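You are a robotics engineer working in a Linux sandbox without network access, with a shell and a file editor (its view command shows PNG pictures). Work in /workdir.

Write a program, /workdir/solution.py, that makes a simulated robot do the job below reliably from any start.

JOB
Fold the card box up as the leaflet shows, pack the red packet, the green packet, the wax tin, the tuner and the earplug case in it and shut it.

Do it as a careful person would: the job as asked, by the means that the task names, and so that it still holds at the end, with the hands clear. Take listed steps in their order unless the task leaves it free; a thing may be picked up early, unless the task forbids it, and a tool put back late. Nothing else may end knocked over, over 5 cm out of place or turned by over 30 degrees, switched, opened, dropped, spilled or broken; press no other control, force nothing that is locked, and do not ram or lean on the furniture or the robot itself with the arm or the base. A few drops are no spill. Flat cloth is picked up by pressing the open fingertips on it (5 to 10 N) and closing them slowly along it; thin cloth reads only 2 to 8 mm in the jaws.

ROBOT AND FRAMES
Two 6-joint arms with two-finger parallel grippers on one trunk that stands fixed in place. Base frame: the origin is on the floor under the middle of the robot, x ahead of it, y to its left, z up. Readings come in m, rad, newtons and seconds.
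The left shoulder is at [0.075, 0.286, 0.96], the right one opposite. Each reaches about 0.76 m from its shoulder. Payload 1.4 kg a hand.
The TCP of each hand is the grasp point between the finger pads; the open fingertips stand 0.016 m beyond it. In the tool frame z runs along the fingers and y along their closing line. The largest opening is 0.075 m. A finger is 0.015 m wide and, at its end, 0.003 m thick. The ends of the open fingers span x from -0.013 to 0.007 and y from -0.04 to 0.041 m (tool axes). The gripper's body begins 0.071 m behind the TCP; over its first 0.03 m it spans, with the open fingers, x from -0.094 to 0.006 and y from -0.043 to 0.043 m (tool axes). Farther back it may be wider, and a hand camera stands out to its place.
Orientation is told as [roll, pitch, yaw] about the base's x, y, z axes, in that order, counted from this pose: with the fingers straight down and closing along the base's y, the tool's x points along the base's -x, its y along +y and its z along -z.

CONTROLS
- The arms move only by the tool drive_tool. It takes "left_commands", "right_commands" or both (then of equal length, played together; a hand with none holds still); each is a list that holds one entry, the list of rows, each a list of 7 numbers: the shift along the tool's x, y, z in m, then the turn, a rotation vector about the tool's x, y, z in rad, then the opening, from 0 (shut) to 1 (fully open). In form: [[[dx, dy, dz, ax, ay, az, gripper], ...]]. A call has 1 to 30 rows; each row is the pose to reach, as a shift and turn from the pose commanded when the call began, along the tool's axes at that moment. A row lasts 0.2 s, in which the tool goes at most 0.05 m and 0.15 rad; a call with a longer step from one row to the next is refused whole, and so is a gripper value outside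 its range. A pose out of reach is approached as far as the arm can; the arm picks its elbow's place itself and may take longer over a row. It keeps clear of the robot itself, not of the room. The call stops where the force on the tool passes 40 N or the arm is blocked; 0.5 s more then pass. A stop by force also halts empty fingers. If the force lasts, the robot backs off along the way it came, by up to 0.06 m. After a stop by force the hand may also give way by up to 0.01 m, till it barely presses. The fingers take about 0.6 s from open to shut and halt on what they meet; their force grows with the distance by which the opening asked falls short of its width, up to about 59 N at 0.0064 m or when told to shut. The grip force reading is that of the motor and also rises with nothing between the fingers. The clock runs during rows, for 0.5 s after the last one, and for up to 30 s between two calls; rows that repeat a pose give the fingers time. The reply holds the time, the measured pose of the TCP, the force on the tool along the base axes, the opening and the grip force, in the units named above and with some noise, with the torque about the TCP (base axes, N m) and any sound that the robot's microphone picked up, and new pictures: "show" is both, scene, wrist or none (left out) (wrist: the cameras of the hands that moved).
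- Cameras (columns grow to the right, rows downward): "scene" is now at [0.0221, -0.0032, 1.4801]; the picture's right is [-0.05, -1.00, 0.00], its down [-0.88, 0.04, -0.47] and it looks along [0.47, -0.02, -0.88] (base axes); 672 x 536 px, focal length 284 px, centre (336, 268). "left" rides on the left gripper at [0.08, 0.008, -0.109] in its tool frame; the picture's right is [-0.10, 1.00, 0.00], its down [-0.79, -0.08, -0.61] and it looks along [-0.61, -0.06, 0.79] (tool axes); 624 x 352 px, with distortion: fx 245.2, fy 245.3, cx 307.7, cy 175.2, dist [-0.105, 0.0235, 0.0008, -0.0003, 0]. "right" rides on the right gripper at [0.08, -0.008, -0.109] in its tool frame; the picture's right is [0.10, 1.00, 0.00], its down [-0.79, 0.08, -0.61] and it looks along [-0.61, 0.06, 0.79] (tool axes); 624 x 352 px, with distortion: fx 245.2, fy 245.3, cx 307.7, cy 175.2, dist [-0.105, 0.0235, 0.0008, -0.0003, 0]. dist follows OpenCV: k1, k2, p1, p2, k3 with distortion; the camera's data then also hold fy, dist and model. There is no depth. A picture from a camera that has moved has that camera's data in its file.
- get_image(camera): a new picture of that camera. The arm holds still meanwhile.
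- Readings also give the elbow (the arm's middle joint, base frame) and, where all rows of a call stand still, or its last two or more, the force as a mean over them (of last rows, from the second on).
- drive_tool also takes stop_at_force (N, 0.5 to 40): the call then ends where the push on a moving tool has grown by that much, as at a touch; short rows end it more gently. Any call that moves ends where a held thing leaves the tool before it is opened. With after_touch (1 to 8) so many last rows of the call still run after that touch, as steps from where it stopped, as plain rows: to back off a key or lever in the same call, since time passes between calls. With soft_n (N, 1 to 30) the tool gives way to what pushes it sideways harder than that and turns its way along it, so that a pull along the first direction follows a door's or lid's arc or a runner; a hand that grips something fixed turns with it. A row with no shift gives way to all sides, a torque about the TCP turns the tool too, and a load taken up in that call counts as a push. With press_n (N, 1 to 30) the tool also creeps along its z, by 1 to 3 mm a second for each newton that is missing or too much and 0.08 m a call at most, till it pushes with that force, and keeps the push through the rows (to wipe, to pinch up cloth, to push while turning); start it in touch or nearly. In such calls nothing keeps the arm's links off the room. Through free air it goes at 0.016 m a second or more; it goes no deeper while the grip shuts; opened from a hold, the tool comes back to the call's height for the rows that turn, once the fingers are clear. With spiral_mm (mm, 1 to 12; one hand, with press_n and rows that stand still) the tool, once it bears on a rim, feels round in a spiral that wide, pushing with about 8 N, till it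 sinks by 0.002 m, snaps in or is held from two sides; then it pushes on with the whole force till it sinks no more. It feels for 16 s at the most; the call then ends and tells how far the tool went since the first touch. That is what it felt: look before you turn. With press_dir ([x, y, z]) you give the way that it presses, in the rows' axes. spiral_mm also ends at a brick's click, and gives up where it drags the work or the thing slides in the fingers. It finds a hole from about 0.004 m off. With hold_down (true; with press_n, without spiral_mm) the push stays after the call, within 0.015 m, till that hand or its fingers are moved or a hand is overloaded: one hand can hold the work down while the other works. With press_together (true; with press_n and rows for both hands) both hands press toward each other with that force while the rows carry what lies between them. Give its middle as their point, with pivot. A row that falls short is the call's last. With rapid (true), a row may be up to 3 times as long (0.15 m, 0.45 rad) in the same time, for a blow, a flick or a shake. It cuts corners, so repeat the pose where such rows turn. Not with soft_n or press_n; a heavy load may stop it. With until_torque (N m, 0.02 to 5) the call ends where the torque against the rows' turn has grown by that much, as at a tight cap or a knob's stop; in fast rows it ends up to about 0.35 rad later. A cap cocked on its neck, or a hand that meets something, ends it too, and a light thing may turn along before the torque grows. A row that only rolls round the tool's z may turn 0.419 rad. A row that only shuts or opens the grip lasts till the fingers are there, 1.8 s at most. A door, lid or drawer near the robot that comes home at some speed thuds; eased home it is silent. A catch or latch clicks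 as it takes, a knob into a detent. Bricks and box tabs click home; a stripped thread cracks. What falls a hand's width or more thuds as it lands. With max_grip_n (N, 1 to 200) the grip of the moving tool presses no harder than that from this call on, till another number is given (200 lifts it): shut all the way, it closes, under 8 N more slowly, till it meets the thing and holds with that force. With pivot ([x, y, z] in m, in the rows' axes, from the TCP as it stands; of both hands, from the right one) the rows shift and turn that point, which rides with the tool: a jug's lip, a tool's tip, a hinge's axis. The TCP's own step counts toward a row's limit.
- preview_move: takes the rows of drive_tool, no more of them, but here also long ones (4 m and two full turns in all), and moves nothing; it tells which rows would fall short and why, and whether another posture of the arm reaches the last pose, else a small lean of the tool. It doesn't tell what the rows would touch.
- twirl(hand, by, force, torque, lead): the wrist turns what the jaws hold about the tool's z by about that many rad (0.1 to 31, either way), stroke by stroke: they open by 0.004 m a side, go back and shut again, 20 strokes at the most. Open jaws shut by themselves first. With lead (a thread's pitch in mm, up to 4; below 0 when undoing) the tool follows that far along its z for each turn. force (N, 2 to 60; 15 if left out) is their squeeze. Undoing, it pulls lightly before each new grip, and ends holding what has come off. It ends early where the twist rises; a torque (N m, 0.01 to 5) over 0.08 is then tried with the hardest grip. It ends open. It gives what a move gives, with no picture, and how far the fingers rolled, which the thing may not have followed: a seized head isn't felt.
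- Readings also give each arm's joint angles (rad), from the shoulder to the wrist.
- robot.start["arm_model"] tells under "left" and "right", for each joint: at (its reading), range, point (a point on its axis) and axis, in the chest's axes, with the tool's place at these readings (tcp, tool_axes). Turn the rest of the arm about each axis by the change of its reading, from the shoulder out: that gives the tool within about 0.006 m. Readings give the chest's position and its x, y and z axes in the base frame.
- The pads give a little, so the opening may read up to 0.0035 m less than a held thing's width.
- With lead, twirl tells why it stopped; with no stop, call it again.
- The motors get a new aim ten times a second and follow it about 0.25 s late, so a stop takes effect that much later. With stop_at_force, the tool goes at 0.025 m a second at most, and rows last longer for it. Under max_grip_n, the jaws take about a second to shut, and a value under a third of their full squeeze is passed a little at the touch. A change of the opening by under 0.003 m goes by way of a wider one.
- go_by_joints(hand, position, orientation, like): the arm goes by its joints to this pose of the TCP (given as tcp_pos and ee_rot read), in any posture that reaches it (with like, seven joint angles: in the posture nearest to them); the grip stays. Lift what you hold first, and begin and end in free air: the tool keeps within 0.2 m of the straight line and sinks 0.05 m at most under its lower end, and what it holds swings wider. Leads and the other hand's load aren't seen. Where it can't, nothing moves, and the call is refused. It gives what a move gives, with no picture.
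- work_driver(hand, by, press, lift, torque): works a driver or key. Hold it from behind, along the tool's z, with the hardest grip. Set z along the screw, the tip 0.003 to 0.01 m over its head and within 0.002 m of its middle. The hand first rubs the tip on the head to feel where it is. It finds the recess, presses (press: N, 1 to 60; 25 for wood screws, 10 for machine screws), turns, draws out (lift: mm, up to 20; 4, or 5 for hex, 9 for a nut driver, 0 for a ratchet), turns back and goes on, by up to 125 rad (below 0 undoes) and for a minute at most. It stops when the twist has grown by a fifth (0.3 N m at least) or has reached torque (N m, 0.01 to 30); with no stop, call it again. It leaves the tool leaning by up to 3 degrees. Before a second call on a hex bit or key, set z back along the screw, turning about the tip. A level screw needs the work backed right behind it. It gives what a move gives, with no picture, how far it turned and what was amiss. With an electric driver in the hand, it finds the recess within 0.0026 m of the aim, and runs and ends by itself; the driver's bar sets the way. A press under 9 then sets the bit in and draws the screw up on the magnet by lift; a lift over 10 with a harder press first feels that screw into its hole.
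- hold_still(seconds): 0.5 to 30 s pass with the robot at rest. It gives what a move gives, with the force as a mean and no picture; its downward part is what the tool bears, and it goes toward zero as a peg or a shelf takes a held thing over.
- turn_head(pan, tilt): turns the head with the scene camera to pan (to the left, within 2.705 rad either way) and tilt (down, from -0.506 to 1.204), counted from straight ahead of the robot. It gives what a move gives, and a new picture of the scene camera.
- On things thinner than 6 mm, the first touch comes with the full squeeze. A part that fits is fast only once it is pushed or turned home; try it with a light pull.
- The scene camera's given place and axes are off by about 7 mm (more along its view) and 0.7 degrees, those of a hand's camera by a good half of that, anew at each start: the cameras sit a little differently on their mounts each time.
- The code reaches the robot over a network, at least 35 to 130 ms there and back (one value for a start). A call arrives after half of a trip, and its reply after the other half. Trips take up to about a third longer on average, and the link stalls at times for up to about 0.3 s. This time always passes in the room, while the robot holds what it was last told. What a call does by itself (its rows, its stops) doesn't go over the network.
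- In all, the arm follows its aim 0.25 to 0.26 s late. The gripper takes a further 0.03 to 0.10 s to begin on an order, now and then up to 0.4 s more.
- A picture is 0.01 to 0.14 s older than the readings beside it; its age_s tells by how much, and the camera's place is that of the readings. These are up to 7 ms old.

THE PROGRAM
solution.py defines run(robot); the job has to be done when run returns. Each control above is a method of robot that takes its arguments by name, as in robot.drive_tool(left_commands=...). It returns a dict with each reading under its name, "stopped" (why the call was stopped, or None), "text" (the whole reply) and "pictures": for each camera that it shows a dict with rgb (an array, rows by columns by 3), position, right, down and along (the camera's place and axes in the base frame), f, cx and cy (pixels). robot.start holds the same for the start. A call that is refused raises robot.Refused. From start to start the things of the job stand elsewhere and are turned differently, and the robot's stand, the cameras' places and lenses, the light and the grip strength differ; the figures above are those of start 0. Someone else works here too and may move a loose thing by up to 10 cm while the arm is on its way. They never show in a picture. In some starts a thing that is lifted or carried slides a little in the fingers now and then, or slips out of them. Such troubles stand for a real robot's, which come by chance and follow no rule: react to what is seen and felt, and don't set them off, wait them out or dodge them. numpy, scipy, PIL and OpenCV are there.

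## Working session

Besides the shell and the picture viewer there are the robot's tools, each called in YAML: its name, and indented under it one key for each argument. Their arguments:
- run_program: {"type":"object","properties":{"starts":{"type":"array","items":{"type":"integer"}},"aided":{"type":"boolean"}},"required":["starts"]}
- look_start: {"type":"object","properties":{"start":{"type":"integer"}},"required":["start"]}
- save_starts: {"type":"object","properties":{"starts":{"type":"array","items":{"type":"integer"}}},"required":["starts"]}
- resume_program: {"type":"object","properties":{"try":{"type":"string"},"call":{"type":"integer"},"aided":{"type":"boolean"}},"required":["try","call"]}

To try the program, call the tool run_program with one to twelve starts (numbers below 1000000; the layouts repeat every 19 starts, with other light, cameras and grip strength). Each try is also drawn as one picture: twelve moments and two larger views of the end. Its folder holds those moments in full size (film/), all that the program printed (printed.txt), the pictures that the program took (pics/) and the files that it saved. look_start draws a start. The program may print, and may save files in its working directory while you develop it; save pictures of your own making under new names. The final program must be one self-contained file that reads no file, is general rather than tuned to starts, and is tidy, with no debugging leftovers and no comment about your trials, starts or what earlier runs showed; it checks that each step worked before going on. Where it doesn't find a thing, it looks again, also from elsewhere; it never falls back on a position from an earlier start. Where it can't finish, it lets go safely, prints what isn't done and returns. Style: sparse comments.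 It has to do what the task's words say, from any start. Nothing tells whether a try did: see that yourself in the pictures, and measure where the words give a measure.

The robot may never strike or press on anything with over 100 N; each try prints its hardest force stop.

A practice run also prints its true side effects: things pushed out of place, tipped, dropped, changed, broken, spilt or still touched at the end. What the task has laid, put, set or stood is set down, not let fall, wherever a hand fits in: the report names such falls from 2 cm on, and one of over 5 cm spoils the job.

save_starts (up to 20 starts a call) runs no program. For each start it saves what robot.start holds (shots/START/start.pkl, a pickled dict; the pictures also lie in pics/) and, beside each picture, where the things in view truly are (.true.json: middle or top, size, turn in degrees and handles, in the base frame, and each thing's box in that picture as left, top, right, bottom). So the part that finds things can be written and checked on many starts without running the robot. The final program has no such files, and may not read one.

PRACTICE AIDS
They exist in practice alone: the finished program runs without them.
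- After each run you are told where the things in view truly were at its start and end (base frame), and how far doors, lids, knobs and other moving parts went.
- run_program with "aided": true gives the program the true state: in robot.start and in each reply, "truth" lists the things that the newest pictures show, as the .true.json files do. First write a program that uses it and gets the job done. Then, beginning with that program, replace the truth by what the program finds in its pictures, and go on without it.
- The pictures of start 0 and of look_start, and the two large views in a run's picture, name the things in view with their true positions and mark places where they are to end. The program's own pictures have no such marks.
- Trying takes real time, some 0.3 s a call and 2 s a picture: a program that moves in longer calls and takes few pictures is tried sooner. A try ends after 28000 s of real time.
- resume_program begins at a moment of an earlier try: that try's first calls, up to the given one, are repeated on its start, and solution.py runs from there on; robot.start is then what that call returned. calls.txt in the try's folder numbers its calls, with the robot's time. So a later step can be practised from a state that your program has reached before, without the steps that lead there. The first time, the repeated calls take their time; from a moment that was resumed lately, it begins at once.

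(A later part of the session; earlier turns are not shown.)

```bash
cd /workdir && sed -n 291,531p src/p6_job.py
```

```text
                return
        hands, crease = self.hands, Crease(self.right, self.box, 'top', (50, -116.5), 0.0495)
        crease.flip = 1

        def curling(angle, push, radius=0.03, gap=0.02):
            tip = crease.place + radius * crease.ray(angle) + 0.002 * crease.ray(angle - 90)
            return self.right.pushing(crease.hand(tip + gap / 2 * crease.ray(130), 40, gap, -12), push * crease.ray(angle + 90), tip)
        held = self.pin('left', -104, 20)
        hands.travel('right', backed(curling(1, 0, 0.06, 0.05), 0.05), 0.1)
        hands.go('right', curling(1, 0, 0.06, 0.05), speed=0.05, max_grip_n=200)
        # A crease that has given is soft, and too hard a push then slides off the flap.
        soft = self.box['top'] + self.box['inner'] > 29
        push = 4.5 + self.further['soft top'] % 3 * 2 if soft else 8 + min(self.further['top'], 1)
        self.further['soft top' if soft else 'top'] += 1
        hands.go('right', curling(2, 0, 0.046, 0.045), curling(12, 1, 0.038, 0.038), curling(25, push / 2 - 1, 0.033, 0.028),
                 curling(42, push - 1.5, 0.032), *[curling(a, push, 0.032) for a in (55, 70)],
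                 *[curling(a, min(push, 6.5)) for a in range(85, 131, 15)], speed=0.07, wait=2)
        hands.hold(10)
        note(' curled', self.robot.true.get('top'), self.robot.true.get('inner'), push)
        hands.go('right', curling(100, 2), curling(70, 0), backed(curling(60, 0), 0.04))
        hands.go('left', held, backed(held, 0.06))
        self.expect({'inner': 10})
        self.look({'top': 66})

    def hold_side(self, side, press):
        """The left hand grips a side, sets it upright and holds the box down by it."""
        crease = self.crease(f'{SIDES[side]} side', (91.5 * side, 58), 0.045)
        *leaning, upright = (crease.hand(crease.place + 0.024 * crease.ray(a), a, 0, 25 * side * crease.flip) for a in range(80, 93, 2))
        start = max(leaning, key=lambda pose: min(0.1, self.left.margin(*backed(pose, 0.04)[:2])))
        self.hands.travel('left', opened(backed(start, 0.04), 0.03), 0.1)
        self.hands.go('left', opened(start, 0.03), start, max_grip_n=200, wait=3)
        self.hands.go('left', self.left.pushing(upright, -press * UP - crease.way, upright[0]), speed=0.08)
        return upright

    def seat_front(self):
        """Press on the standing double wall until its tabs drop into their slots, squeezing it again if need be."""
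        hands, crease = self.hands, self.crease('front', (0, -68))

        def over(height, gap, turn=0):
            return crease.place + (height + FINGERTIP) * UP, rz(self.box['yaw'] + turn) @ DOWN, gap
        if self.further['front']:
            hands.travel('left', over(0.06, 0.04), 0.1)
            hands.go('left', over(0.008, 0.04), speed=0.06, max_grip_n=200)
            hands.go('left', over(0.008, 0), wait=6)
            hands.go('left', *[over(0.008, 0.04)] * 4, over(0.06, 0.04))
        self.further['front'] += 1
        ridge = over(0.046, 0.07, -90)
        hands.travel('left', raised(ridge, 0.02), 0.1)
        hands.go('left', ridge, self.left.pushing(ridge, -18 * UP, ridge[0]), speed=0.04, wait=4)
        hands.go('left', ridge, raised(ridge, 0.04), speed=0.08)
        self.look()

    def roll_front(self):
        """Raise the front wall, roll the inner wall over the ears and squeeze its tabs home."""
        if self.box['front'] > 72:
            return self.seat_front()
        if self.box['front'] < 13:
            self.bring(station(self.left, (-22, -116.5), -20, 0.3, 8), 0.05)
            self.lift_flap(self.crease('front', (-18, -71.5), 0.047), spare=0.02)
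            return self.look({'front': 22})
        self.bring(self.near_arm(0.36, 0.16, -20), 0.015)
        hands, crease = self.hands, Crease(self.right, self.box, 'front', (30, -71.5), 0.045)
        crease.flip, rest = 1, max(22, self.box['front'])

        def raising(front, push):
            tip = crease.place + np.interp(rest, (22, 35), (0.038, 0.033)) * crease.ray(front) + 0.002 * crease.ray(front - 90)
            return self.right.pushing(crease.hand(tip + 0.035 * crease.ray(130), 40, 0.07, -5), push * crease.ray(front + 95), tip)

        def rolling(top, inner, angle):
            tip, across = on_inner_wall(crease, 90, top, inner, 0.031, CARD / 2), crease.ray(angle - 90)
            gap = (CARD / 2 - (tip - crease.place) @ crease.way) / (across @ crease.way)
            return crease.hand(tip + gap / 2 * across, angle, gap, -18)

        def astride(height, width, gap, slant=-18):
            return crease.hand(crease.place + height * UP - (width - CARD) / 2 * crease.way, 88, gap, slant)

        def lean(pose, push, press, **options):
            hands.go('right', self.right.pushing(pose, -push * crease.way - press * UP, pose[0]), speed=0.06, **options)
        held = self.pin('left', 35, 18)
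        hands.travel('right', backed(raising(rest - 10, 0), 0.06), 0.1)
        hands.go('right', raising(rest - 10, 0), speed=0.08, max_grip_n=200)
        hands.go('right', *[raising(a, np.interp(a - rest, (2, 18, 66), (2.5, 5, 7.8))) for a in swing(rest + 2, 88, 16)], speed=0.06)
        if np.linalg.norm(hands.pose('right')[0] - raising(88, 0)[0]) > 0.028:
            raise Trouble('the finger slid off the front wall')
        lean(rolling(65, 12, 50), 7, 2)
        lean(rolling(80, 15, 58), 6, 6)
        hands.go('left', held)
        hands.go('left', self.hold_side(-1, 0))
        self.let_go('left')
        held = self.hold_side(1, 8)
        note(' held', self.robot.news())
        lean(rolling(90, 30, 76), 2, 4)
        lean(rolling(90, 60, 88), 2, 4)
        lean(astride(0.006, 0.034, 0.034), 2, 4, wait=3)
        lean(astride(0.006, 0.034, 0.034), 2, 0)
        lean(astride(0.006, 0.012, 0), 1, 0, wait=5)
        for slant in (-8, -22, -8, -18):
            lean(astride(0.007, 0.01, 0, slant), 1, 0)
        note(' squeezed', hands.gap('right') * 1e3, self.robot.news())
        lean(astride(0.007, 0.01, 0), 1, 0, max_grip_n=10, wait=5)
        hands.move({'right': [astride(0.007, 0.01, 0)], 'left': [held]})
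        self.let_go('left')
        self.let_go('right', 0.04)
        self.look({'front': 88, 'top': 72, 'inner': 105})

    def fold_tuck(self):
        self.bring(self.near_arm(0.33, 0.13, -5, 0.31), 0.02)
        self.fold_flap('flap', (-20, 249.5), 0.0375, 118, 126, slant=8, dip=max(0, self.box['back'] - 32))

    def fold_wing(self, s):
        self.bring(station(self.left, (86.5 * s, 155), -22 if s > 0 else -4, 0.45, -90), 0.015)
        self.fold_flap(f'{SIDES[s]} wing', (86.5 * s, 187), 0.038, 153, 155, slant=0, dip=3)

    def lid_spot(self, hinge, back, lid, radius):
        return hinge.place + 0.045 * hinge.ray(back) + radius * hinge.ray(back + lid) + CARD / 2 * hinge.ray(back + lid - 90)

    def tipping(self, back, lid, push, radius=0.115, gap=0.0):
        """A left fingertip on the outside of the lid."""
        hinge = self.crease('back', (-10, 71.5))
        tip, angle = self.lid_spot(hinge, back, lid, radius), max(40, back + lid - 85)
        pose = hinge.hand(tip + gap / 2 * hinge.ray(angle - 90), angle, gap, 10)
        return self.left.pushing(pose, push * hinge.ray(back + lid + 100), tip)

    def stand_lid(self):
        """Reach behind the open lid and push it upright."""
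        back, lid = self.box['back'], self.box['lid']
        self.hands.travel('left', self.tipping(back, lid - 9, 0, 0.17), 0.2)
        self.hands.go('left', self.tipping(back, lid - 9, 0),
                      *[self.tipping(a, lid, 1.2) for a in swing(back, 91)], speed=0.1)

    def raise_back(self):
        """Prise up the lid's end, lift the lid by it, or push it on until the back wall stands."""
        if self.box['back'] < 15 and self.box['flap'] < 21:
            self.bring(station(self.left, (-20, 249.5), 12, 0.29, 0), 0.03)
            self.lift_flap(self.crease('flap', (-20, 249.5), 0.0375))
            return self.look({'flap': 23 + self.box['flap'] / 2})
        self.bring(self.near_arm(0.33, 0.15, -5, 0.31), 0.025)
        hands, start = self.hands, self.box['back']
        crease = self.crease('back', (-20, 71.5))

        def grip(back):
            return crease.hand(crease.place + 0.178 * crease.ray(back) + radius * crease.ray(back + flap), back + flap, 0, end.slant)
        held = self.pin('right', 0, 9)
        if start < 15:
            end = self.crease('flap', (-20, 249.5), 0.0375)
            flap, radius = self.take_flap(end, self.box['flap'])
            arc = self.left.as_far_as(map(grip, swing(30, 64, 4)))
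            hands.go('left', *map(grip, swing(start, 30)), *arc, wait=2)
            hands.hold(SETTING)
            hands.go('left', *arc[::-1], grip(30))
            self.let_go('left')
        else:
            self.stand_lid()
            hands.go('left', self.tipping(92, 10, 1.5), wait=2)
            hands.hold(SETTING)
            note(' up', self.robot.true.get('back'), self.robot.true.get('lid'))
            away = [self.tipping(a, 0, 0) for a in swing(92, 40)] + [self.tipping(40, 0, 0, r) for r in (0.14, 0.155, 0.17, 0.18)]
            hands.go('left', *self.left.as_far_as(away), speed=0.1)
        hands.go('right', held, backed(held, 0.09))
        self.look({'back': 22 if start < 15 else 46})

    def free_lid(self):
        """Lift a lid that has stuck with its flap outside, by a finger under that flap's edge."""
        wall = Crease(self.right, self.box, 'front', (0, -71.5), 0)
        edges = [self.box.changed({'back': self.box['back'] - by, 'lid': self.box['lid'] - by}).corners('flap')[1:3].mean(0)
                 for by in range(0, 21, 4)]
        path = [wall.hand(edge - 0.012 * wall.ray(42), 42, 0, 0) for edge in edges]
        below = raised(backed(path[0], 0.004), -0.014)
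        self.hands.travel('right', backed(below, 0.04), 0.1)
        self.hands.go('right', below, *path, backed(path[-1], 0.05), speed=0.06)
        self.look_at_lid()

    def shut(self):
        """The left hand folds the lid down and backs the box while the right pushes the flap in."""
        if self.box['back'] + self.box['lid'] > 150:
            return self.free_lid()
        hands, rest, start = self.hands, self.box['flap'], min(self.box['lid'], 55)
        hinge, wall = self.crease('back', (-10, 71.5)), Crease(self.right, self.box, 'front', (-10, -71.5), 0)

        def on_lid(lid, push, backing=0, clear=0.0):
            tip = self.lid_spot(hinge, 90, lid, 0.062 - clear)
            span = hinge.place + 0.004 * hinge.way + 0.0355 * UP - self.lid_spot(hinge, 90, lid, 0.062)
            pose = hinge.hand(tip + span / 2, 90 + np.degrees(np.arcsin(unit(span)[2])), np.linalg.norm(span), 10)
            return self.left.pushing(pose, push * hinge.ray(lid + 180) - backing * hinge.way, tip)

        def on_flap(lid, flap, push):
            total = 90 + lid + flap
            tip = hinge.place + 0.045 * UP + 0.133 * hinge.ray(90 + lid) + 0.023 * hinge.ray(total) + 0.003 * hinge.ray(total - 90)
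            return self.right.pushing(wall.hand(tip, 42, 0, 0), push * hinge.ray(total + 90), tip)

        def short_of(lid):
            return hands.pose('left')[0][2] - on_lid(lid, 0)[0][2]
        stop = wall.hand(wall.place + 0.034 * UP + 0.004 * wall.way, 42, 0, 0)
        hands.travel('right', backed(stop, 0.03), 0.1)
        hands.go('right', stop)
        self.stand_lid()
        # The rear finger comes down clear of the hinge before it closes up to the back wall.
        bent, clear = max(start, 35), np.interp(start, (5, 55), (0.007, 0.027))
        spreading = [self.tipping(90, *step) for step in np.linspace((start, 1, 0.115, 0), (bent, 3.3, 0.062 - clear, 0.07), 5)]
        hands.move({'left': [*spreading, *[on_lid(a, 3.3, 0, clear) for a in swing(bent + 8, 63)], on_lid(63, 3)],
                    'right': [self.right.pushing(stop, -1.5 * wall.way, stop[0])]}, speed=0.08)
        note(' short', short_of(63) * 1e3)
        if short_of(63) > 0.007:
            raise Trouble('the lid does not come down')
        hands.go('right', backed(stop, 0.04), raised(backed(stop, 0.04), 0.05), on_flap(63, rest - 35, 0))
        hands.go('right', on_flap(63, rest - 5, 0))
        for flap in (85, 100, 118):
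            push = max(0, flap - rest) / 9
            hands.move({'left': [on_lid(63, 3, 0.7 * push)], 'right': [on_flap(63, flap, push)]}, speed=0.06)
        note(' pushed', self.robot.news())
        for lid in (70, 79):
            hands.move({'left': [on_lid(lid, 6, 0.7 * push)], 'right': [on_flap(lid, 118, push)]}, speed=0.04)
        note(' short', short_of(79) * 1e3)
        if short_of(79) > 0.002:
            hands.go('left', on_lid(79, 9, 0.7 * push), speed=0.04)
        hands.move({'left': [on_lid(80, 5)], 'right': [on_flap(79, 100, 0), backed(on_flap(77, 90, 0), 0.06)]}, speed=0.08)
        for push in range(4, 13, 2):
            hands.go('left', on_lid(90, push), speed=0.05, wait=5)
            if short_of(90) < 0.001:
                hands.hold(SETTING)
                break
        hands.go('left', on_lid(90, 0), backed(opened(on_lid(90, 0), OPENING), 0.12), speed=0.06)
        self.look_at_lid()

    def fold_up(self):
        def fold(name, least, action, *arguments):
            self.achieve(f'folding the {name}', [name], lambda: self.box[name] > least - max(0, self.further[name] - 8),
                         lambda: action(*arguments))
        for s in SIDES:
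            fold(f'{SIDES[s]} side', 75, self.fold_side, s)
        for s in (1, -1):
            fold(f'{SIDES[s]} front ear', 63, self.swing_ear, s, -1)
        self.achieve('bending the top of the front wall', ['top'], lambda: self.box['top'] + self.box['inner'] > 58, self.curl_front)
        self.achieve('locking the front wall', ['front', 'top', 'inner'],
                     lambda: self.hands.clicks and self.further['front'], self.roll_front)
        for s in (1, -1):
            fold(f'{SIDES[s]} back ear', 87, self.swing_ear, s, 1)
        fold('back', 35, self.raise_back)
        for s in (1, -1):
            fold(f'{SIDES[s]} wing', 83.5, self.fold_wing, s)
        fold('flap', 58, self.fold_tuck)
```

```bash
cd /workdir && cat src/p7_goods.py src/p8_main.py
```

```text
# length and width of each thing to pack, and its place in the box (mm)
GOODS = {'red packet': ((56, 40), (-40, 30)), 'green packet': ((50, 34), (36, 32)), 'wax tin': ((44, 44), (2, -28)),
         'tuner': ((48, 30), (54, -27)), 'earplug case': ((40, 40), (-53, -30))}
TALL, FOOT = 0.019, TABLE + 0.004


class Thing:
    """One of the goods, lying flat."""

    def __init__(self, name, place, yaw, score=0.0):
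        self.name, self.place, self.yaw, self.score = name, vec(*place[:2], FOOT), yaw, score
        self.size, self.round = vec(*GOODS[name][0]) / 1000, name == 'wax tin'

    def outline(self, height=TALL):
        a = np.linspace(0, 2 * np.pi, 32, endpoint=False)
        ring = np.c_[np.cos(a), np.sin(a)]
        ring /= np.linalg.norm(ring, 2 if self.round else 10, axis=1, keepdims=True)
        return self.place + height * UP + (ring * self.size / 2) @ rz(self.yaw)[:, :2].T

    def grip(self, heading, lean, gap):
        R = rz(heading) @ ry(-lean) @ DOWN
        return self.place + (0.0045 + 0.0001 * lean) * UP - FINGERTIP * R[:, 2], R, gap

    def lies_in(self, box):
        x, y, _ = ((self.outline() - box.at(0, 2, 0)) @ rz(box['yaw'])).T
        return np.abs(x).max() < 0.088 and np.abs(y).max() < 0.071


def slot(box, name):
    return Thing(name, box.at(*GOODS[name][1], 0), box['yaw'])


def table_colour(view):
    grid = np.mgrid[0.3:0.7:0.01, -0.5:0.5:0.01, TABLE:TABLE + 1].reshape(3, -1).T
    pixels = view.project(grid)
    return np.median(sample(view.rgb, pixels)[view.sees(pixels)], 0)


def likeness(view, grey, name):
    """How much of a thing's colour each pixel has, and the levels that may part it from its surroundings."""
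    r, g, b = np.moveaxis(np.log((view.rgb + 10) / (grey + 10)), 2, 0)
    return {'red packet': (r - g - np.maximum(0, g - b), (0.05, 0.2, 0.35)),
            'green packet': (g - r + np.minimum(0.15, g - b) + np.minimum(0, g + 0.45) / 2, (0.05, 0.15, 0.3)),
            'wax tin': (g - b - np.maximum(0, np.abs(r - g - 0.12) - 0.08), (0.3, 0.45, 0.6)),
            'tuner': (-np.maximum(r, b) - np.maximum(0, r - b), np.arange(0.25, 1.1, 0.1)),
            'earplug case': (np.minimum(r, b) - np.abs(r - g) - np.maximum(0, r - b), (-0.3, -0.15, 0, 0.15, 0.3))}[name]


def find_tray(view):
    low = vec(0.2, -0.6)
    blue = cv2.blur(view.plan(np.where(view.hidden > 0, -0.1, -view.brown), low, (0.8, 0.3), 0.01, TABLE), (15, 15))
    return low + 0.01 * vec(*cv2.minMaxLoc(blue)[3][::-1])


def stencils(eye, thing, step, half):
    """Weights for a plan view: for the thing's colour, against that colour round it, and for its edges."""
    masks = np.zeros((2, 2 * half + 1, 2 * half + 1), np.float32)
    for mask, heights in zip(masks, ([TALL], [TALL, 0])):
        rays = np.vstack([thing.outline(height) for height in heights]) - eye
        corners = (eye + rays * (FOOT + TALL - eye[2]) / rays[:, 2:] - thing.place)[:, 1::-1]
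        cv2.fillConvexPoly(mask, cv2.convexHull(np.int32((corners / step + half) * 16)), 1, shift=4)
    ring = cv2.dilate(masks[1], np.ones((13, 13))) - masks[1]
    v, u = np.gradient(cv2.GaussianBlur(masks.sum(0), (0, 0), 0.9))
    slope = np.hypot(u, v) + 1e-9
    if thing.name == 'tuner':
        # Its display may glare, so its rim and sides count most.
        masks[0] -= 0.8 * (cv2.distanceTransform(np.uint8(masks[0]), cv2.DIST_L2, 3) * step > 0.005)
    return masks[0] / masks[0].sum() - 1.5 * ring / ring.sum(), np.dstack([u * u - v * v, 2 * u * v]) / slope[..., None] / slope.sum()


def match_thing(view, colour, levels, thing, reach, step, turn, by_edges):
    """For each place within reach of a thing: that place, how well the thing fits there, and at which yaw."""
    half, yaws, scores = int(0.066 / step), np.arange(0, 1 if thing.round else 180, turn), []
    low = thing.place[:2] - reach - half * step
    plan, shade = (view.plan(image, low, 2 * thing.place[:2] - low, step, FOOT + TALL) for image in (colour, view.shade))
    field = edge_field(shade) * np.isfinite(plan)[..., None]
    plans = [np.float32(np.nan_to_num(np.clip(0.5 + 6 * (plan - level), 0, 1), nan=0.4)) for level in levels]
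    for yaw in yaws:
        area, edges = stencils(view.eye, Thing(thing.name, thing.place, yaw), step, half)
        scores.append(np.max([cv2.matchTemplate(plan, area, cv2.TM_CCORR) for plan in plans], 0)
                      + by_edges * cv2.matchTemplate(field, edges, cv2.TM_CCORR))
    return low + step * (np.moveaxis(np.indices(scores[0].shape), 0, -1) + half), np.max(scores, 0), yaws[np.argmax(scores, 0)]


def nearest(places, spots):
    return np.min([np.linalg.norm(places - spot[:2], axis=-1) for spot in (vec(9, 9), *spots)], 0)


def find_thing(view, grey, thing, reach, likely, occupied=()):
    """Seek a thing by colour and shape within reach of its place, first of all near the likely spots."""
    colour, levels = likeness(view, grey, thing.name)
    colour[view.hidden > 0] = colour[[0, -1]] = colour[:, [0, -1]] = np.nan
    places, scores, _ = match_thing(view, colour, levels, thing, reach, 0.003, 20, 0.7)
    handicap = np.interp(nearest(places, likely), (0.09, 0.35), (0, 0.35))
    scores, found = (scores - handicap) * (nearest(places, occupied) > 0.022), []
    while len(found) < 4 and scores.max() > 0.3:
        rough = np.unravel_index(scores.argmax(), scores.shape)
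        near, fits, yaws = match_thing(view, colour, levels, Thing(thing.name, places[rough], 0), 0.026, 0.001, 4, 2)
        fits *= nearest(near, occupied) > 0.022
        fine = np.unravel_index(fits.argmax(), fits.shape)
        found.append(Thing(thing.name, near[fine], yaws[fine], fits[fine] - handicap[rough]))
        scores[(np.linalg.norm(places - places[rough], axis=2) < 0.035) | (scores < scores[rough] - 0.35)] = 0
    return max((thing for thing in found if thing.score > 0.6), key=lambda thing: thing.score, default=None)


def clearance(arm, pose, tops):
    """How far a hand that comes down to a pose stays from things with these top edges."""
    p, R, gap = pose
    fingers = np.array([[x, s * (gap / 2 + 0.003 + 0.2 * up), FINGERTIP - up] for up in np.arange(0, 0.062, 0.005)
                        for x in np.linspace(0.006, -0.007 - 0.85 * up, 4) for s in (1, -1)])
    parts = np.vstack([np.c_[fingers @ R.T + p, np.zeros(len(fingers))], arm.spheres(*pose)[[2, 4, 6, 9, 11, 13, 17]]])
    off = parts[:, None, :3] - tops
    off[..., 2] = np.maximum(0, off[..., 2])
    return (np.linalg.norm(off, axis=2).min(1) - parts[:, 3]).min()


def box_tops(box):
    frames = ((box.frame(name), e[:, :3]) for name, e in EDGES.items())
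    points = np.vstack([points @ R.T + p for (p, R), points in frames])
    return points[points[:, 2] > TABLE + 0.025]


def carrying_path(arm, box, thing, goal, pick, put):
    """Hand poses from one grip to the other, low over the table and just over the box's walls."""
    ends = [vec(*at.place[:2], wrap(heading - arm.bearing(at.place)), lean) for at, (heading, lean) in ((thing, pick), (goal, put))]
    path = []
    for t in np.linspace(0, 1, 13):
        x, y, turn, lean = ends[0] + t * (ends[1] - ends[0])
        at = Thing(thing.name, (x + max(0, 0.38 - x) * np.sin(np.pi * t) * min(1, abs(ends[1][1] - ends[0][1]) / 0.2), y), 0)
        outside = (np.abs((at.place - box.at(0, 0, 0)) @ rz(box['yaw']))[:2] - [0.093, 0.073]).max()
        path.append(raised(at.grip(arm.bearing(at.place) + turn, lean, 0), np.interp(outside, (0.06, 0.1), (0.057, 0.034))))
    return path


def plan_packing(arm, box, thing, others, closing):
    """Choose a grip, with its closing line near the given one if any, a carrying path and the pose to let go in."""
    goal = slot(box, thing.name)
    tops = np.vstack([box_tops(box), *(other.outline() for other in others)])

    @functools.cache
    def merit(at, turn, lean, gap):
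        pose = at.grip(at.yaw + turn, lean, gap)
        ease = min(arm.ease(pose), arm.ease(raised(pose, 0.06)))
        return -9 if ease < 0 else min(ease, clearance(arm, pose, tops) / 0.005)
    options = []
    for turn, to, lean, less in itertools.product(range(0, 360, 30 if thing.round else 90), (0, 90), range(0, 51, 5), range(0, 21, 5)):
        width = thing.size[int(turn % 180 == 0)]
        if less <= lean:
            merits = merit(thing, turn, lean, width + 0.016), merit(goal, to, lean - less, width + 0.007)
            cost = 0.003 * lean + 0.02 * less + 30 * (width - thing.size[1]) + 0.3 * (to == 0)
            options.append((min(merits) + 0.2 * max(merits) - cost + 0.2 * rz(thing.yaw + turn)[:, 1] @ closing,
                            width, (thing.yaw + turn, lean), (goal.yaw + to, lean - less)))
    for score, width, pick, put in sorted(options, reverse=True)[:40]:
        path = [thing.grip(*pick, width + 0.016), *carrying_path(arm, box, thing, goal, pick, put), goal.grip(*put, width + 0.007)]
        if min(map(arm.ease, path)) > 0:
            PLAN[:] = [round(float(score), 2), float(width), *np.round([wrap(pick[0] - arm.bearing(thing.place)), pick[1], *put]).tolist()]  #DEV
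            return path[0], path[1:-1], path[-1]
    raise Trouble(f'the {thing.name} is out of reach')


def plainly_seen(things):
    return [thing for thing in things if thing and thing.score > 1.15]


class Job(Folder):
    """The whole job: folding, packing and shutting."""

    def __init__(self, robot):
        super().__init__(robot)
        self.goods, self.grey, self.taken, self.packed = {}, {}, set(), set()

    def prepare(self):
        self.find_flat()
        self.learn_arm('left')
        self.lay_blank()
        self.learn_arm('right')

    def seek(self, camera, things, reach):
        view = self.hands.picture(camera)
        if camera not in self.grey:
            self.grey[camera] = table_colour(view)
        known = {} if camera == 'scene' else dict(self.goods)
        for thing in things:
            likely = [find_tray(view) if camera == 'scene' else thing.place] + [self.box.place] * (thing.name in self.taken)
            occupied = [other.place for other in plainly_seen(known.values()) if other.name != thing.name]
            known[thing.name] = find_thing(view, self.grey[camera], thing, reach, likely, occupied)
        return [known[thing.name] for thing in things]

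    def record(self, name, thing):
        """A thing counts as packed at its own place in the box, or after many attempts anywhere in it."""
        self.goods[name] = thing
        self.packed.discard(name)
        if thing and name in self.taken:
            astray = np.linalg.norm(thing.place - slot(self.box, name).place)
            if astray < 0.018 or self.further[name] > 4 and thing.lies_in(self.box):
                self.packed.add(name)

    def find_goods(self):
        """Find the goods with the head's camera; the right hand's camera looks round for any that it misses."""
        self.hands.park('right', aside=True)
        for name, thing in zip(GOODS, self.seek('scene', [Thing(name, (0.48, -0.12), 0) for name in GOODS], vec(0.28, 0.42))):
            # The walls hide packed things in part, so only a plain sighting counts for those.
            if name not in self.packed or plainly_seen([thing]):
                self.record(name, thing)
        for place in (self.box.at(0, -30, 0), (0.45, -0.08), (0.52, -0.3), (0.35, -0.2)):
            missing = [Thing(name, place, 0) for name in GOODS if not self.goods[name]]
            if missing:
                note('missing', [thing.name for thing in missing])
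                with contextlib.suppress(Trouble):
                    self.hands.travel('right', raised(missing[0].grip(self.right.bearing(place), 25, OPENING), 0.12), 0.14, wait=2)
                    for thing in filter(None, self.seek('right', missing, 0.17)):
                        self.record(thing.name, thing)

    def approach(self, name):
        """Bring the right hand over a thing, following it with that hand's camera; returns the plan for it."""
        hands, thing = self.hands, self.goods[name]
        others, beside = [other for other in self.goods.values() if other not in (None, thing)], []
        for looks in range(5):
            if thing is None or looks and thing.score < 1.1 - 0.1 * self.further[name]:
                raise Trouble('it is not to be seen')
            p, R, _ = hands.aim('right')
            grip, path, put = plan_packing(self.right, self.box, thing, others + plainly_seen(beside), R[:, 1] * looks)
            note(' ', name[:5], thing.score, thing.place[:2] * 1e3, thing.yaw, PLAN)
            above = opened(raised(grip, 0.055), OPENING)
            if np.linalg.norm(above[0] - p) < 0.025 and np.linalg.norm(rotvec(R.T @ above[1])) < 0.6:
                return grip, path, put
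            hands.travel('right', above, wait=2)
            thing, *beside = self.seek('right', [thing, *(other for other in others if other.name not in self.packed)], 0.12)
        raise Trouble('it does not stay in one place')

    def pack(self, name):
        """Take one thing with the right hand and set it down in the box."""
        self.further[name] += 1
        hands, (grip, path, put) = self.hands, self.approach(name)
        hands.go('right', raised(grip, 0.05))
        hands.settle('right', raised(grip, 0.02), 0.002)
        hands.go('right', opened(hands.settle('right', grip, 0.002), 0), max_grip_n=25, wait=6)
        note('  grip', hands.gap('right') * 1e3, hands.squeeze('right'), (hands.pose('right')[0] - grip[0]) * 1e3)
        width = hands.gap('right')
        if width < 0.012 or self.further[name] < 4 and abs(width - grip[2] + 0.017) > 0.005:
            raise Trouble('it is not between the fingers')
        self.taken.add(name)
        hands.settle('right', path[0], 0.004, carrying=True)
        hands.go('right', *path[1:], speed=0.07, wait=1, carrying=True)
        hands.settle('right', opened(raised(put, 0.021), 0), 0.002, carrying=True)
        down = hands.settle('right', opened(raised(put, -0.001), 0), 0.003, carrying=True)
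        note('  put', hands.gap('right') * 1e3, (hands.pose('right')[0] - put[0]) * 1e3)
        if hands.gap('right') < width - 0.008:
            raise Trouble('it slipped out of the fingers')
        laid = Thing(name, slot(self.box, name).place + hands.pose('right')[0] - put[0], self.box['yaw'])
        hands.go('right', opened(down, put[2]), wait=4)
        hands.go('right', raised(put, 0.02), raised(put, 0.06), speed=0.08)
        self.look({})
        self.record(name, laid)
        self.find_goods()

    def recover(self):
        super().recover()
        if self.goods and not self.working:
            self.find_goods()

    def fill(self):
        self.find_goods()
        for name in [*GOODS] * 2:
            self.achieve(f'packing the {name}', [], lambda: name in self.packed, lambda: self.pack(name))

    def close(self):
        self.achieve('shutting the lid', ['back', 'lid', 'flap'], lambda: self.box['back'] + self.box['lid'] > 174, self.shut, 7)


def run(robot):
    job = Job(robot)
    stages = {'laying out the blank': job.prepare, 'folding the box up': job.fold_up, 'packing': job.fill, 'shutting': job.close}
    try:
        for name, stage in list(stages.items()):
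            stage()
            del stages[name]
        print('The box is folded, packed and shut.')
    except Exception as reason:
        job.hands.withdraw()
        print(f"Gave up at: {reason}. Not done: {', '.join(stages)}.")
```

```bash
cd /workdir && ls runs/110_start517 runs/110_start517/film; cat runs/110_start517/printed.txt; sed -n 575,700p runs/110_start517/calls.txt | cut -c1-200
```

```text
runs/110_start517:
calls.txt
film
film.png
pics
printed.txt
solution.py

runs/110_start517/film:
00_0s.png
01_83s.png
02_316s.png
03_516s.png
04_805s.png
05_982s.png
06_1186s.png
07_1330s.png
08_1477s.png
09_1571s.png
10_1656s.png
11_1706s.png
packing the earplug case: stopped in row 1 (right hand): the force on the tool passed its limit at 40 N (the readings are from after the stop); the commanded pose is now the measured one
packing the wax tin: it is not between the fingers
The box is folded, packed and shut.
575 1522.5 s get_image
576 1522.5 s get_image
577 1522.6 s get_image
578 1528.0 s drive_tool
579 1528.1 s get_image
580 1535.9 s drive_tool
581 1536.0 s get_image
582 1538.1 s drive_tool
583 1539.1 s drive_tool
584 1539.8 s drive_tool
585 1540.7 s drive_tool
586 1541.6 s drive_tool
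587 1544.5 s drive_tool
588 1545.6 s drive_tool
589 1546.4 s drive_tool
590 1552.9 s drive_tool
591 1555.5 s drive_tool
592 1556.4 s drive_tool
593 1557.2 s drive_tool
594 1558.2 s drive_tool
595 1558.9 s drive_tool
596 1559.7 s drive_tool
597 1560.4 s drive_tool
598 1561.2 s drive_tool
599 1562.1 s drive_tool
600 1563.7 s drive_tool
601 1564.8 s drive_tool
602 1566.2 s drive_tool
603 1568.7 s drive_tool
604 1569.5 s go_by_joints
605 1570.7 s drive_tool
606 1571.4 s go_by_joints
607 1571.5 s get_image
608 1571.6 s get_image
609 1571.7 s get_image
610 1577.0 s drive_tool
611 1577.1 s get_image
612 1587.1 s drive_tool
613 1587.1 s get_image
614 1588.8 s drive_tool
615 1589.8 s drive_tool
616 1590.5 s drive_tool
617 1591.3 s drive_tool
618 1592.0 s drive_tool
619 1592.8 s drive_tool
620 1593.5 s drive_tool
621 1594.3 s drive_tool
622 1599.3 s drive_tool
623 1601.2 s drive_tool
624 1602.4 s drive_tool
625 1603.7 s drive_tool
626 1606.7 s drive_tool
627 1606.8 s get_image
628 1606.8 s get_image
629 1606.9 s get_image
630 1612.3 s drive_tool
631 1612.3 s get_image
632 1624.2 s drive_tool
633 1624.3 s get_image
634 1626.2 s drive_tool
635 1627.1 s drive_tool
636 1627.9 s drive_tool
637 1628.7 s drive_tool
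638 1629.4 s drive_tool
639 1630.2 s drive_tool
640 1630.9 s drive_tool
641 1633.7 s drive_tool
642 1635.1 s drive_tool
643 1635.8 s drive_tool
644 1639.0 s drive_tool
645 1640.0 s drive_tool
646 1640.7 s drive_tool
647 1641.5 s drive_tool
648 1642.5 s drive_tool
649 1643.2 s drive_tool
650 1645.0 s drive_tool
651 1646.5 s drive_tool
652 1650.1 s drive_tool
653 1650.2 s get_image
654 1650.2 s get_image
655 1650.3 s get_image
656 1655.6 s drive_tool
657 1655.7 s get_image
658 1665.8 s drive_tool
659 1666.5 s drive_tool
660 1670.1 s drive_tool
661 1673.7 s drive_tool
662 1677.4 s drive_tool
663 1678.9 s drive_tool
664 1679.7 s drive_tool
665 1680.4 s drive_tool
666 1681.2 s drive_tool
667 1682.3 s drive_tool
668 1683.8 s drive_tool
669 1685.0 s drive_tool
670 1687.1 s drive_tool
671 1689.1 s drive_tool
672 1690.8 s drive_tool
673 1692.6 s drive_tool
674 1694.4 s drive_tool
675 1696.1 s drive_tool
676 1699.3 s drive_tool
677 1703.1 s drive_tool
678 1705.7 s drive_tool
679 1705.7 s get_image
680 1705.8 s get_image
681 1705.9 s get_image
```

```bash
cd /workdir && cat dev.py exp.py build.py sweep.py S.sh L.sh T.sh
```

```text
"""dev harness: loads src/*.py into one namespace, with logging"""
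import glob, pickle, os, time, traceback
os.environ.setdefault('OPENBLAS_NUM_THREADS','1')
import numpy as np
np.set_printoptions(suppress=True,precision=1,linewidth=250)
_log=None; T0=time.time()
def note(*a):
    global _log
    a=[round(float(x),2) if isinstance(x,(float,np.floating)) else x for x in a]
    if os.getcwd()=='/workdir': print(*a); return
    if _log is None: _log=open('log.txt','w')
    print(*a,file=_log,flush=True)
for f in sorted(glob.glob('/workdir/src/p*.py')): exec(compile(open(f).read(),f,'exec'))
SHORT={'left wing':'lw','right wing':'rw','right front ear':'rfe','left front ear':'lfe','right back ear':'rbe','left back ear':'lbe','right side':'rs','left side':'ls'}
MINE={'wall top':'top','inner wall':'inner','front wall':'front','back wall':'back','lid flap':'flap','left lid wing':'left wing','right lid wing':'right wing'}
class Spy:
    """wraps the robot: counts calls and keeps the truth"""
    gauge=None; zt=(0,0)
    def __init__(s,robot):
        s.robot=robot; s.start=robot.start; s.Refused=robot.Refused; s.n=0; s.hist=[]; s.true={}; s.seen={}; s.shown={}; s.things={}; s.take(robot.start)
    def take(s,r):
        for t in r.get('truth',[]):
            s.things[t['name']]=t
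            if t['name']=='card box': s.true.update(x=t['centre'][0],y=t['centre'][1],yaw=t['yaw']); s.zt=(t['centre'][2]*1e3-721.5,t['tilt'])
            elif 'now' in t: n=t['name'][9:]; n=MINE.get(n,n); s.true[n]=t['now']; s.seen[n]=s.n
    def news(s):
        o=[]; d=dict(s.true)
        if 'x' in d: d.update(x=d['x']*1e3,y=d['y']*1e3,z=s.zt[0],tilt=s.zt[1])
        for k,v in d.items():
            if abs(v-s.shown.get(k,0))>(6 if k in 'xy' else 2.1): s.shown[k]=v; o.append(f"{SHORT.get(k,k)}={v:.0f}")
        return ' '.join(o)
    def setgauge(s,box): s.gauge=(vec(s.true['x'],s.true['y'],0),vec(box['x'],box['y'],0),box['yaw']-s.true['yaw'])
    def box(s):
        b=Box(**s.true)
        if s.gauge is None: return b
        a,c,d=s.gauge;p=c+rz(d)@(vec(b['x'],b['y'],0)-a)
        return b.changed(dict(x=p[0],y=p[1],yaw=b['yaw']+d))
    def __getattr__(s,k):
        def f(**kw):
            s.n+=1; r=getattr(s.robot,k)(**kw); s.take(r); return r
        return f
JOB=[]; MODE=['true']; _tr=None
_drive=Hands.drive
def drive(s,rows,options):
    global _tr
    try: return _drive(s,rows,options)
    finally:
        if MODE[0]!='dry' and JOB and JOB[0].box:
            r=s.reply; b=JOB[0].box; Y=rz(b['yaw']); o=[]; f=lambda v,k: ','.join(f'{x:.{k}f}' for x in v)
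            extra=[l[:160] for l in r['text'].split('\n') if l and not l.startswith(('left_','right_','t:','chest','head','left joints','right joints','stops so'))]
            for h in rows:
                p,R=s.pose(h); o.append(f"{h[0]}({f((p+R[:,2]*FINGERTIP-b.at(0,0,0))@Y*1e3,0)}) e({f((p-s.aim(h)[0])@Y*1e3,0)}) F({f(r[h+'_wrist_force']@Y,0)}) g{s.gap(h)*1e3:.1f}/{s.squeeze(h):.0f}")
            _tr=_tr or [open('trace.txt','w'),{}]; old=s.robot.shown; s.robot.shown=_tr[1]
            print(s.robot.n,where()[-1],*o,s.robot.news(),*extra,file=_tr[0],flush=True); s.robot.shown=old
Hands.drive=drive
def trace(e): return [f'{f.name}:{f.lineno}' for f in traceback.extract_tb(e.__traceback__) if f.filename[-12:-10]!='p2' and '/src/' in f.filename][-3:]
def where(): return [f'{f.name}:{f.lineno}' for f in traceback.extract_stack() if any(k in f.filename for k in('p4_','p6','p7','p8','exp'))]
def mark(J,what):
    if MODE[0]=='dry': return
    R=J.robot
    if R.gauge is None and 'x' in R.true: R.setgauge(J.box)
    pickle.dump(({k:v for k,v in J.hands.__dict__.items() if k not in('robot','reply')},{k:v for k,v in J.__dict__.items() if k not in('robot','hands')},(R.true,R.gauge,R.things)),open(f'state{R.n}.pkl','wb'))
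    note(f'@{R.n}',what.replace('folding the ',''))
def begin(robot,run=None,n=0):
    if run: robot.start={**robot.start,'pictures':pickle.load(open('/workdir/shots/0/start.pkl','rb'))['pictures']}
    J=Job(robot); JOB[:]=[J]
    if run:
        h,j,(true,robot.gauge,things)=pickle.load(open(glob.glob(f'/workdir/runs/{run}')[0]+f'/state{n}.pkl','rb'))
        J.hands.__dict__.update(h); J.__dict__.update(j); robot.true={**true,**robot.true}; robot.things={**things,**robot.things}; robot.n=n; robot.news()
        if MODE[0]=='dry': robot.robot.at={h:(*J.hands.sent[h],J.hands.opening[h]) for h in J.hands.sent}; J.hands.reply=robot.robot.reply()
    return J
_look=Bench.look; _watch=Bench.watch
def watch(s):
    views=_watch(s)
    if MODE[0]!='dry':
        R=s.robot
        pickle.dump(dict(views=[dict(png=cv2.imencode('.png',s.hands.shots[k]['rgb'])[1],meta={a:b for a,b in s.hands.shots[k].items() if a!='rgb'},eye=v.eye,axes=v.axes,hidden=np.packbits(v.hidden>0)) for k,v in zip(('scene','right','left'),views)],
            prior=LOOK[0],changes=LOOK[1],true=R.box().state if R.true else None,fresh=[k for k,n in R.seen.items() if n>R.n-4],things=R.things,gauge=R.gauge),open(f'look{R.n:03d}.pkl','wb'))
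    LOOK[2:]=[views]; return views
Bench.watch=watch; LOOK=[None,None]
_picture=Hands.picture
def picture(s,name):
    v=Hands.last=_picture(s,name); Hands.shots[name]=s.reply['pictures'][name]; return v
Hands.picture=picture; Hands.shots={}
def look(s,changes=None,**k):
    R=s.robot; LOOK[:]=[s.box.state,changes]; old=s.box
    if MODE[0]=='dry':
        s.watch(); s.expect(changes or {}); s.hands.headroom['left']=s.box.height+.045
        if s.box['front']>50: s.hands.clicks=2
        return
    if MODE[0]=='eye': _look(s,changes,**k)
    else:
        views=s.watch(); R.true.update({k:v for k,v in (changes or {}).items() if R.seen.get(k,0)<R.n-6})
        s.box=refine(views[:1],R.box(),{'x':.01,'y':.01,'yaw':3},(4,3,2))
    if R.true:
        t=R.box(); d={k:(s.box[k]-t[k])*(1e3 if k in 'xy' else 1) for k in t.state if k in PLACE or R.seen.get(k,0)>R.n-4}
        note('  >',R.news(),*[f'!{SHORT.get(k,k)}{v:+.0f}' for k,v in d.items() if abs(v)>(2.5 if k in PLACE else 5)],*[f'?{SHORT.get(k,k)}{s.box[k]:.0f}' for k in changes or {} if k not in d])
    else: note('  >',*[f"{SHORT.get(k,k)}={v*(1e3 if k in 'xy' else 1):.0f}" for k,v in s.box.state.items() if abs(v-old[k])>(.008 if k in 'xy' else 4)])
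Bench.look=look
_lid=Bench.look_at_lid
def look_at_lid(s):
    LOOK[:]=[s.box.state,{'lid':92}]
    if MODE[0]=='dry':
        s.watch(); s.further['dry']+=1; s.expect(dict(zip(('back','lid','flap'),[(86,81,52),(52,52,61),(50,28,63),(88,92,87)][s.further['dry']-1]))); s.hands.headroom['left']=s.box.height+.045; return
    _lid(s); note('  >',s.robot.news(),'| seen',*[round(s.box[k]) for k in('back','lid','flap')],(s.box.place-s.robot.box().place)*[1e3,1e3,1] if s.robot.true else '')
Bench.look_at_lid=look_at_lid
_seek=Job.seek
def seek(s,camera,things,reach):
    if MODE[0]=='dry': return things if camera!='scene' else [Thing(t.name,s.box.at(*GOODS[t.name][1],0) if t.name in DONE else (.45+.05*i,-.3+.07*(i%2)),85,1.5) for i,t in enumerate(things)]
    found=_seek(s,camera,things,reach); R=s.robot; v=Hands.last; k=camera
    pickle.dump(dict(views=[dict(png=cv2.imencode('.png',s.hands.shots[k]['rgb'])[1],meta={a:b for a,b in s.hands.shots[k].items() if a!='rgb'},eye=v.eye,axes=v.axes,hidden=np.packbits(v.hidden>0))],camera=k,asked=things,found=found,reach=reach,grey=s.grey[k],box=s.box.state,things=R.things),open(f'seek{R.n:03d}.pkl','wb'))
    return found
Job.seek=seek; DONE=set(); _pack=Job.pack
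def pack(s,name):
    DONE.add(name); _pack(s,name); R=s.robot; t=s.goods[name]
    if MODE[0]!='dry':
        note('  seen',t and ((t.place-s.box.at(0,0,0))@rz(s.box['yaw']))[:2]*1e3,t and t.score,*(['true',((vec(*R.things[name]['centre'])-vec(R.true['x'],R.true['y'],.732))@rz(R.true['yaw']))*1e3,R.things[name].get('yaw',0)-R.true['yaw']] if name in R.things else []))
Job.pack=pack
class Fake:
    class Refused(Exception): pass
    def __init__(s):
        s.at={h:(vec(.3,y,.9),DOWN,.075) for h,y in(('left',.4),('right',-.4))}; s.start=s.reply(); s.rows=0; s.arms={h:Arm(h) for h in s.at}
        s.start['pictures']=pickle.load(open('/workdir/shots/0/start.pkl','rb'))['pictures']; s.held=.002
    def reply(s):
        r={'text':'','stopped':None}
        for h,(p,R,g) in s.at.items(): r.update({h+'_tcp_pos':p-getattr(s,'lag',0)*(h=='right'),h+'_ee_rot':Rotation.from_matrix(R@DOWN).as_euler('xyz'),h+'_finger_gap':.05 if abs(g-.02)<1e-6 else g if g>1e-6 else s.held,h+'_gripper_force':0,h+'_wrist_force':np.zeros(3)})
        return r
    def drive_tool(s,**k):
        rows={h:k.get(h+'_commands',[[]])[0] for h in s.at}; at0=dict(s.at); m=(1,); near=(1,)
        for i in range(max(map(len,rows.values()))):
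            s.rows+=1
            for h,(p,R,g) in at0.items():
                if rows[h]:
                    r=rows[h][i]; s.at[h]=(p+R@r[:3],R@rotv(r[3:6]),r[6]*.075)
                    if s.at[h][0][2]>.728: m=min(m,(round(s.arms[h].room(*s.arms[h].real(*s.at[h][:2]),s.at[h][2]),3),h,i))
            a,b=(s.arms[h].spheres(*s.arms[h].real(*s.at[h][:2]),s.at[h][2]) for h in s.at); d=(np.linalg.norm(a[:,None,:3]-b[None,:,:3],axis=2)-a[:,None,3]-b[None,:,3]); near=min(near,(round(d.min(),3),*map(int,np.unravel_index(d.argmin(),d.shape)),i))
        if 'swing(rest + 2' in ''.join(traceback.format_stack()[:-1]): s.lag=rz(JOB[0].box['yaw'])@vec(0,.03,.04)
        else: s.lag=0
        if m[0]<.002: print('ROOM',*m,where()[-2:])
        if near[0]<.02: print('NEAR',*near,where()[-2:])
        return s.reply()
    def hold_still(s,**k): return s.reply()
    def go_by_joints(s,**k): return s.reply()
from dev import *
MODE[0]='eye'
class Stop(Exception): pass
def main(robot):
    global FROM
    if isinstance(FROM,list):
        def off(c):
            return abs(float(open(f'/workdir/runs/{c[0]}/calls.txt').readlines()[c[1]-1].split()[1])-robot.start['t'])
        FROM=min(FROM,key=off)
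    J=begin(robot,*FROM)
    if not FROM: J.prepare()
    else:
        at=[l.split(' ',1)[1].strip() for l in open(f'/workdir/runs/{FROM[0]}/log.txt') if l.startswith(f'@{FROM[1]} ')]; old=Bench.achieve
        if FROM[0]<'102' and at==['flap']: at=['right back ear']
        def achieve(s,what,*a):
            if at and what.replace('folding the ','')!=at[0]: return
            at.clear(); old(s,what,*a[:3],5)
        Bench.achieve=achieve
    if STOP:
        def stop(*a): raise Stop()
        setattr(Job,STOP,stop)
    J.fold_up(); J.fill(); J.close()
FROM=()
STOP=None
import glob,re,sys,ast
out=[]
for f in sorted(glob.glob('/workdir/src/p*.py')):
    out+=[l for l in open(f) if not re.match(r'\s*(note|mark)\(',l) and '#DEV' not in l]
s=''.join(out); ast.parse(s)
assert not re.search(r'\b(note|mark|trace)\(|PLAN\b|robot\.(true|news)',s)
open(sys.argv[1] if sys.argv[1:] else '/workdir/solution.py','w').write(s); print(len(out),'lines',max(map(len,out)))
"""dry runs with the arms' errors of all layouts and with larger made-up ones"""
import dev,traceback,sys,io,contextlib,multiprocessing
from dev import *
dev.MODE[0]='dry'; dev.Hands.picture=lambda s,n:None
dev.note=lambda *a:a[0] in('unreachable','TROUBLE') and print(*a)
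E=pickle.load(open('errs.pkl','rb'))
def made(d,side,roll=0,lean=0):
    e=Arm.PRIOR.copy(); e[3]=np.radians(d); e[4]=np.radians(lean); e[5]=np.radians(roll); e[13]=.075
    a=Arm(side); a.error=e; p=vec(.35,.25*a.side,.8); e[6:9]-=a.real(p,DOWN)[0]-p; return e
for d in (-11,-8,-6,6,8,11): E[f'd{d}']=[made(d,'left'),made(d,'right')]
for d in (-7,7): E[f'r{d}']=[made(0,'left',d),made(0,'right',d)]
for d in (-4,4): E[f'l{d}']=[made(0,'left',0,d),made(0,'right',0,d)]
_bring=Bench.bring
def bring(s,place,within=.02):
    _bring(s,place,within); d=(s.box.place-place)*[1e3,1e3,1]
    if np.abs(d).max()>8 and 'roll_front' not in str(where()): print('OFF',d.round(),where()[-1])
Bench.bring=bring
def one(k):
    out=io.StringIO()
    with contextlib.redirect_stdout(out):
        r=dev.Fake(); robot=dev.Spy(r); dev.DONE.clear()
        try:
            J=begin(robot); J.clutter=Clutter.__new__(Clutter); J.clutter.distance=np.ones((200,260))
            for h,e in zip(('left','right'),E[k]): J.hands.arms[h].error=r.arms[h].error=e
            J.box=Box(*station(J.left,(-91.5,20),-13,.335,-92))
            J.fold_up(); J.find_goods()
            for n in GOODS: r.held=GOODS[n][0][1]/1e3; J.further[n]=4; J.pack(n)
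            J.fill(); J.close(); print('ok',robot.n)
        except Exception as e: print('DRY ERR',[f'{f.name}:{f.lineno}' for f in traceback.extract_tb(e.__traceback__)][1:],repr(e))
    L=list(dict.fromkeys(re.sub(r"['\[\],]",'',l)[:150] for l in out.getvalue().split('\n') if l))
    return f'{k}: '+' | '.join(L[:9]+L[9:][-1:])
if __name__=='__main__':
    keys=[k for k in E if str(k) in sys.argv[1:]] or list(E)
    with multiprocessing.Pool(2) as P:
        for l in P.imap(one,keys): print(l,flush=True)
for d in $(ls -d /workdir/runs/* | tail -${1:-1}); do echo "== $(basename $d): $(grep '^@' $d/log.txt | cut -d' ' -f2- | sed -E 's/packing the //; s/ the (top of the )?front wall//' | uniq -c | awk '{n=$1; $1=""; k=substr($0,2); e=1; if(k~/side|bending|^back/) e=2; if(k~/flap|wing|locking/) e=3; if(n!=e) printf "%s x%d, ",k,n}') flats $(grep -c ^flat $d/log.txt)"; grep -E 'TROUBLE|ERR|unreach|missing' $d/log.txt | sed -E 's/  +/ /g; s/the force on the tool passed its limit a?/FORCE/' | cut -c1-150 | uniq -c | head -8; echo $(grep '  seen' $d/log.txt | sed -E 's/.*true//; s/\.[0-9]? */ /g; s/ +/ /g; s/\[ /[/; s/ \]/]/') '|' $(tail -3 $d/log.txt | grep -v ERR); done
for d in $(ls -d /workdir/runs/* | tail -${1:-1}); do echo "== $(basename $d)"; sed -E 's/  +/ /g; s/\[ /[/g' $d/log.txt; done
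awk -v a=$2 -v b=$3 '$1>=a && $1<=b' /workdir/runs/$1/trace.txt | cut -c1-${4:-260}
```

```bash
cd /workdir && ls runs/110_start517/pics | grep png | tail -42 | tr '\n' ' '; cat t57.py; sh L.sh 1 | tail -45
```

```text
515_scene.png 516_right.png 517_left.png 519_scene.png 521_right.png 537_scene.png 538_right.png 539_left.png 541_scene.png 543_right.png 567_scene.png 568_right.png 569_left.png 571_scene.png 573_right.png 591_scene.png 592_right.png 593_left.png 595_scene.png 597_right.png 616_scene.png 617_right.png 618_left.png 620_scene.png 622_right.png 648_scene.png 649_right.png 650_left.png 652_scene.png 654_right.png 668_scene.png 669_right.png 670_left.png 672_scene.png 674_right.png 694_scene.png 695_right.png 696_left.png 698_scene.png 720_scene.png 721_right.png 722_left.png import sys,glob,json,numpy as np
from PIL import Image,ImageDraw
d=sys.argv[1]; N=sys.argv[2:]
def crop(f,p,r,size=370):
    j=json.load(open(f[:-3]+'json')); d=np.array(p)-j['position']
    z=d@j['along']; fx=j.get('f',j.get('fx'))
    u=j['cx']+fx*(d@j['right'])/z; v=j['cy']+fx*(d@j['down'])/z
    return Image.open(f).convert('RGB').crop((int(u-r),int(v-r),int(u+r),int(v+r))).resize((size,size),Image.LANCZOS)
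m=Image.new('RGB',(1480,370*((len(N)+3)//4)))
for i,n in enumerate(N):
    im=crop(f'runs/{d}/pics/{n}_scene.png',(.325,.13,.745),55).point(lambda v:min(255,int(v*1.6))); ImageDraw.Draw(im).text((3,3),n,fill=(255,255,0)); m.paste(im,(i%4*370,i//4*370))
m.save('view/m.png')
@426 flap
 > x=334 y=126 yaw=-7 !top-10 !inner+9
 bent 117.0
 > flap=69 !top-10 !inner+9
@448 packing the red packet
 red p 1.81 [616. -140.] 160 [1.12, 0.04, -36.0, 25.0, 85.0, 25.0]
 red p 1.74 [619. -143.] 160 [1.31, 0.04, -36.0, 30.0, 85.0, 30.0]
 grip 39.2 22.6 [-1.7 0.1 -1.9]
 put 39.6 [-0.7 -0. 1.3]
 > !top-10 !inner+9
 seen [-40.1 26.3] 1.59 true [-38.8 25.1 0. ] 90.0
@475 packing the green packet
 green 1.19 [699. -169.] 160 [0.49, 0.034, -32.0, 45.0, 84.0, 45.0]
 green 1.36 [704. -173.] 160 [0.69, 0.034, -31.0, 45.0, 84.0, 45.0]
 grip 33.5 21.8 [0. 0.6 -2.1]
 put 33.5 [-0.7 -0.7 -1.1]
 > !top-10 !inner+9
 seen [36.8 30.1] 1.74 true [38.2 29.1 0. ] 89.0
@499 packing the wax tin
 wax t 2.04 [591. -206.] 0 [1.16, 0.044, -40.0, 15.0, 84.0, 15.0]
 wax t 1.83 [593. -209.] 0 [1.35, 0.044, -40.0, 15.0, 84.0, 15.0]
 grip 43.2 22.3 [-0.4 -0.2 -1.8]
 put 43.2 [0.6 -0. 1.3]
 > !top-10 !inner+9
 seen [1.9 -29. ] 1.68 true [4. -28.7 0. ] 100.0
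@522 packing the tuner
 tuner 1.56 [673. -234.] 160 [1.06, 0.03, -26.0, 35.0, 84.0, 35.0]
 tuner 1.37 [676. -238.] 160 [1.26, 0.03, -26.0, 35.0, 84.0, 35.0]
 grip 29.2 21.6 [-0.6 0.5 -1.5]
 put 29.2 [0.3 0.5 0. ]
 > !top-10 !inner+9
 seen [54.7 -26.1] 0.0 true [56.1 -26.3 0. ] 89.0
@546 packing the earplug case
 earpl 1.85 [610. -284.] 160 [1.02, 0.04, -22.0, 20.0, 84.0, 20.0]
 earpl 1.65 [612. -288.] 160 [1.22, 0.04, -21.0, 20.0, 84.0, 20.0]
 grip 39.6 22.1 [1.2 0. -0.3]
 put 39.6 [-0.3 -0.1 -0.6]
 > !x+3 !top-10 !inner+9
 seen [-54.1 -30.9] 1.81 true [-51.1 -30.5 0. ] 89.0
@570 shutting the lid
 short -3.13
 pushed back=86 lid=71 flap=106
 short -2.89
 > lbe=89 lid=95 flap=85 | seen 90 92 87 [0.9 5.8 1.1]
END 591 calls 1419 s wall 93 s cpu
```

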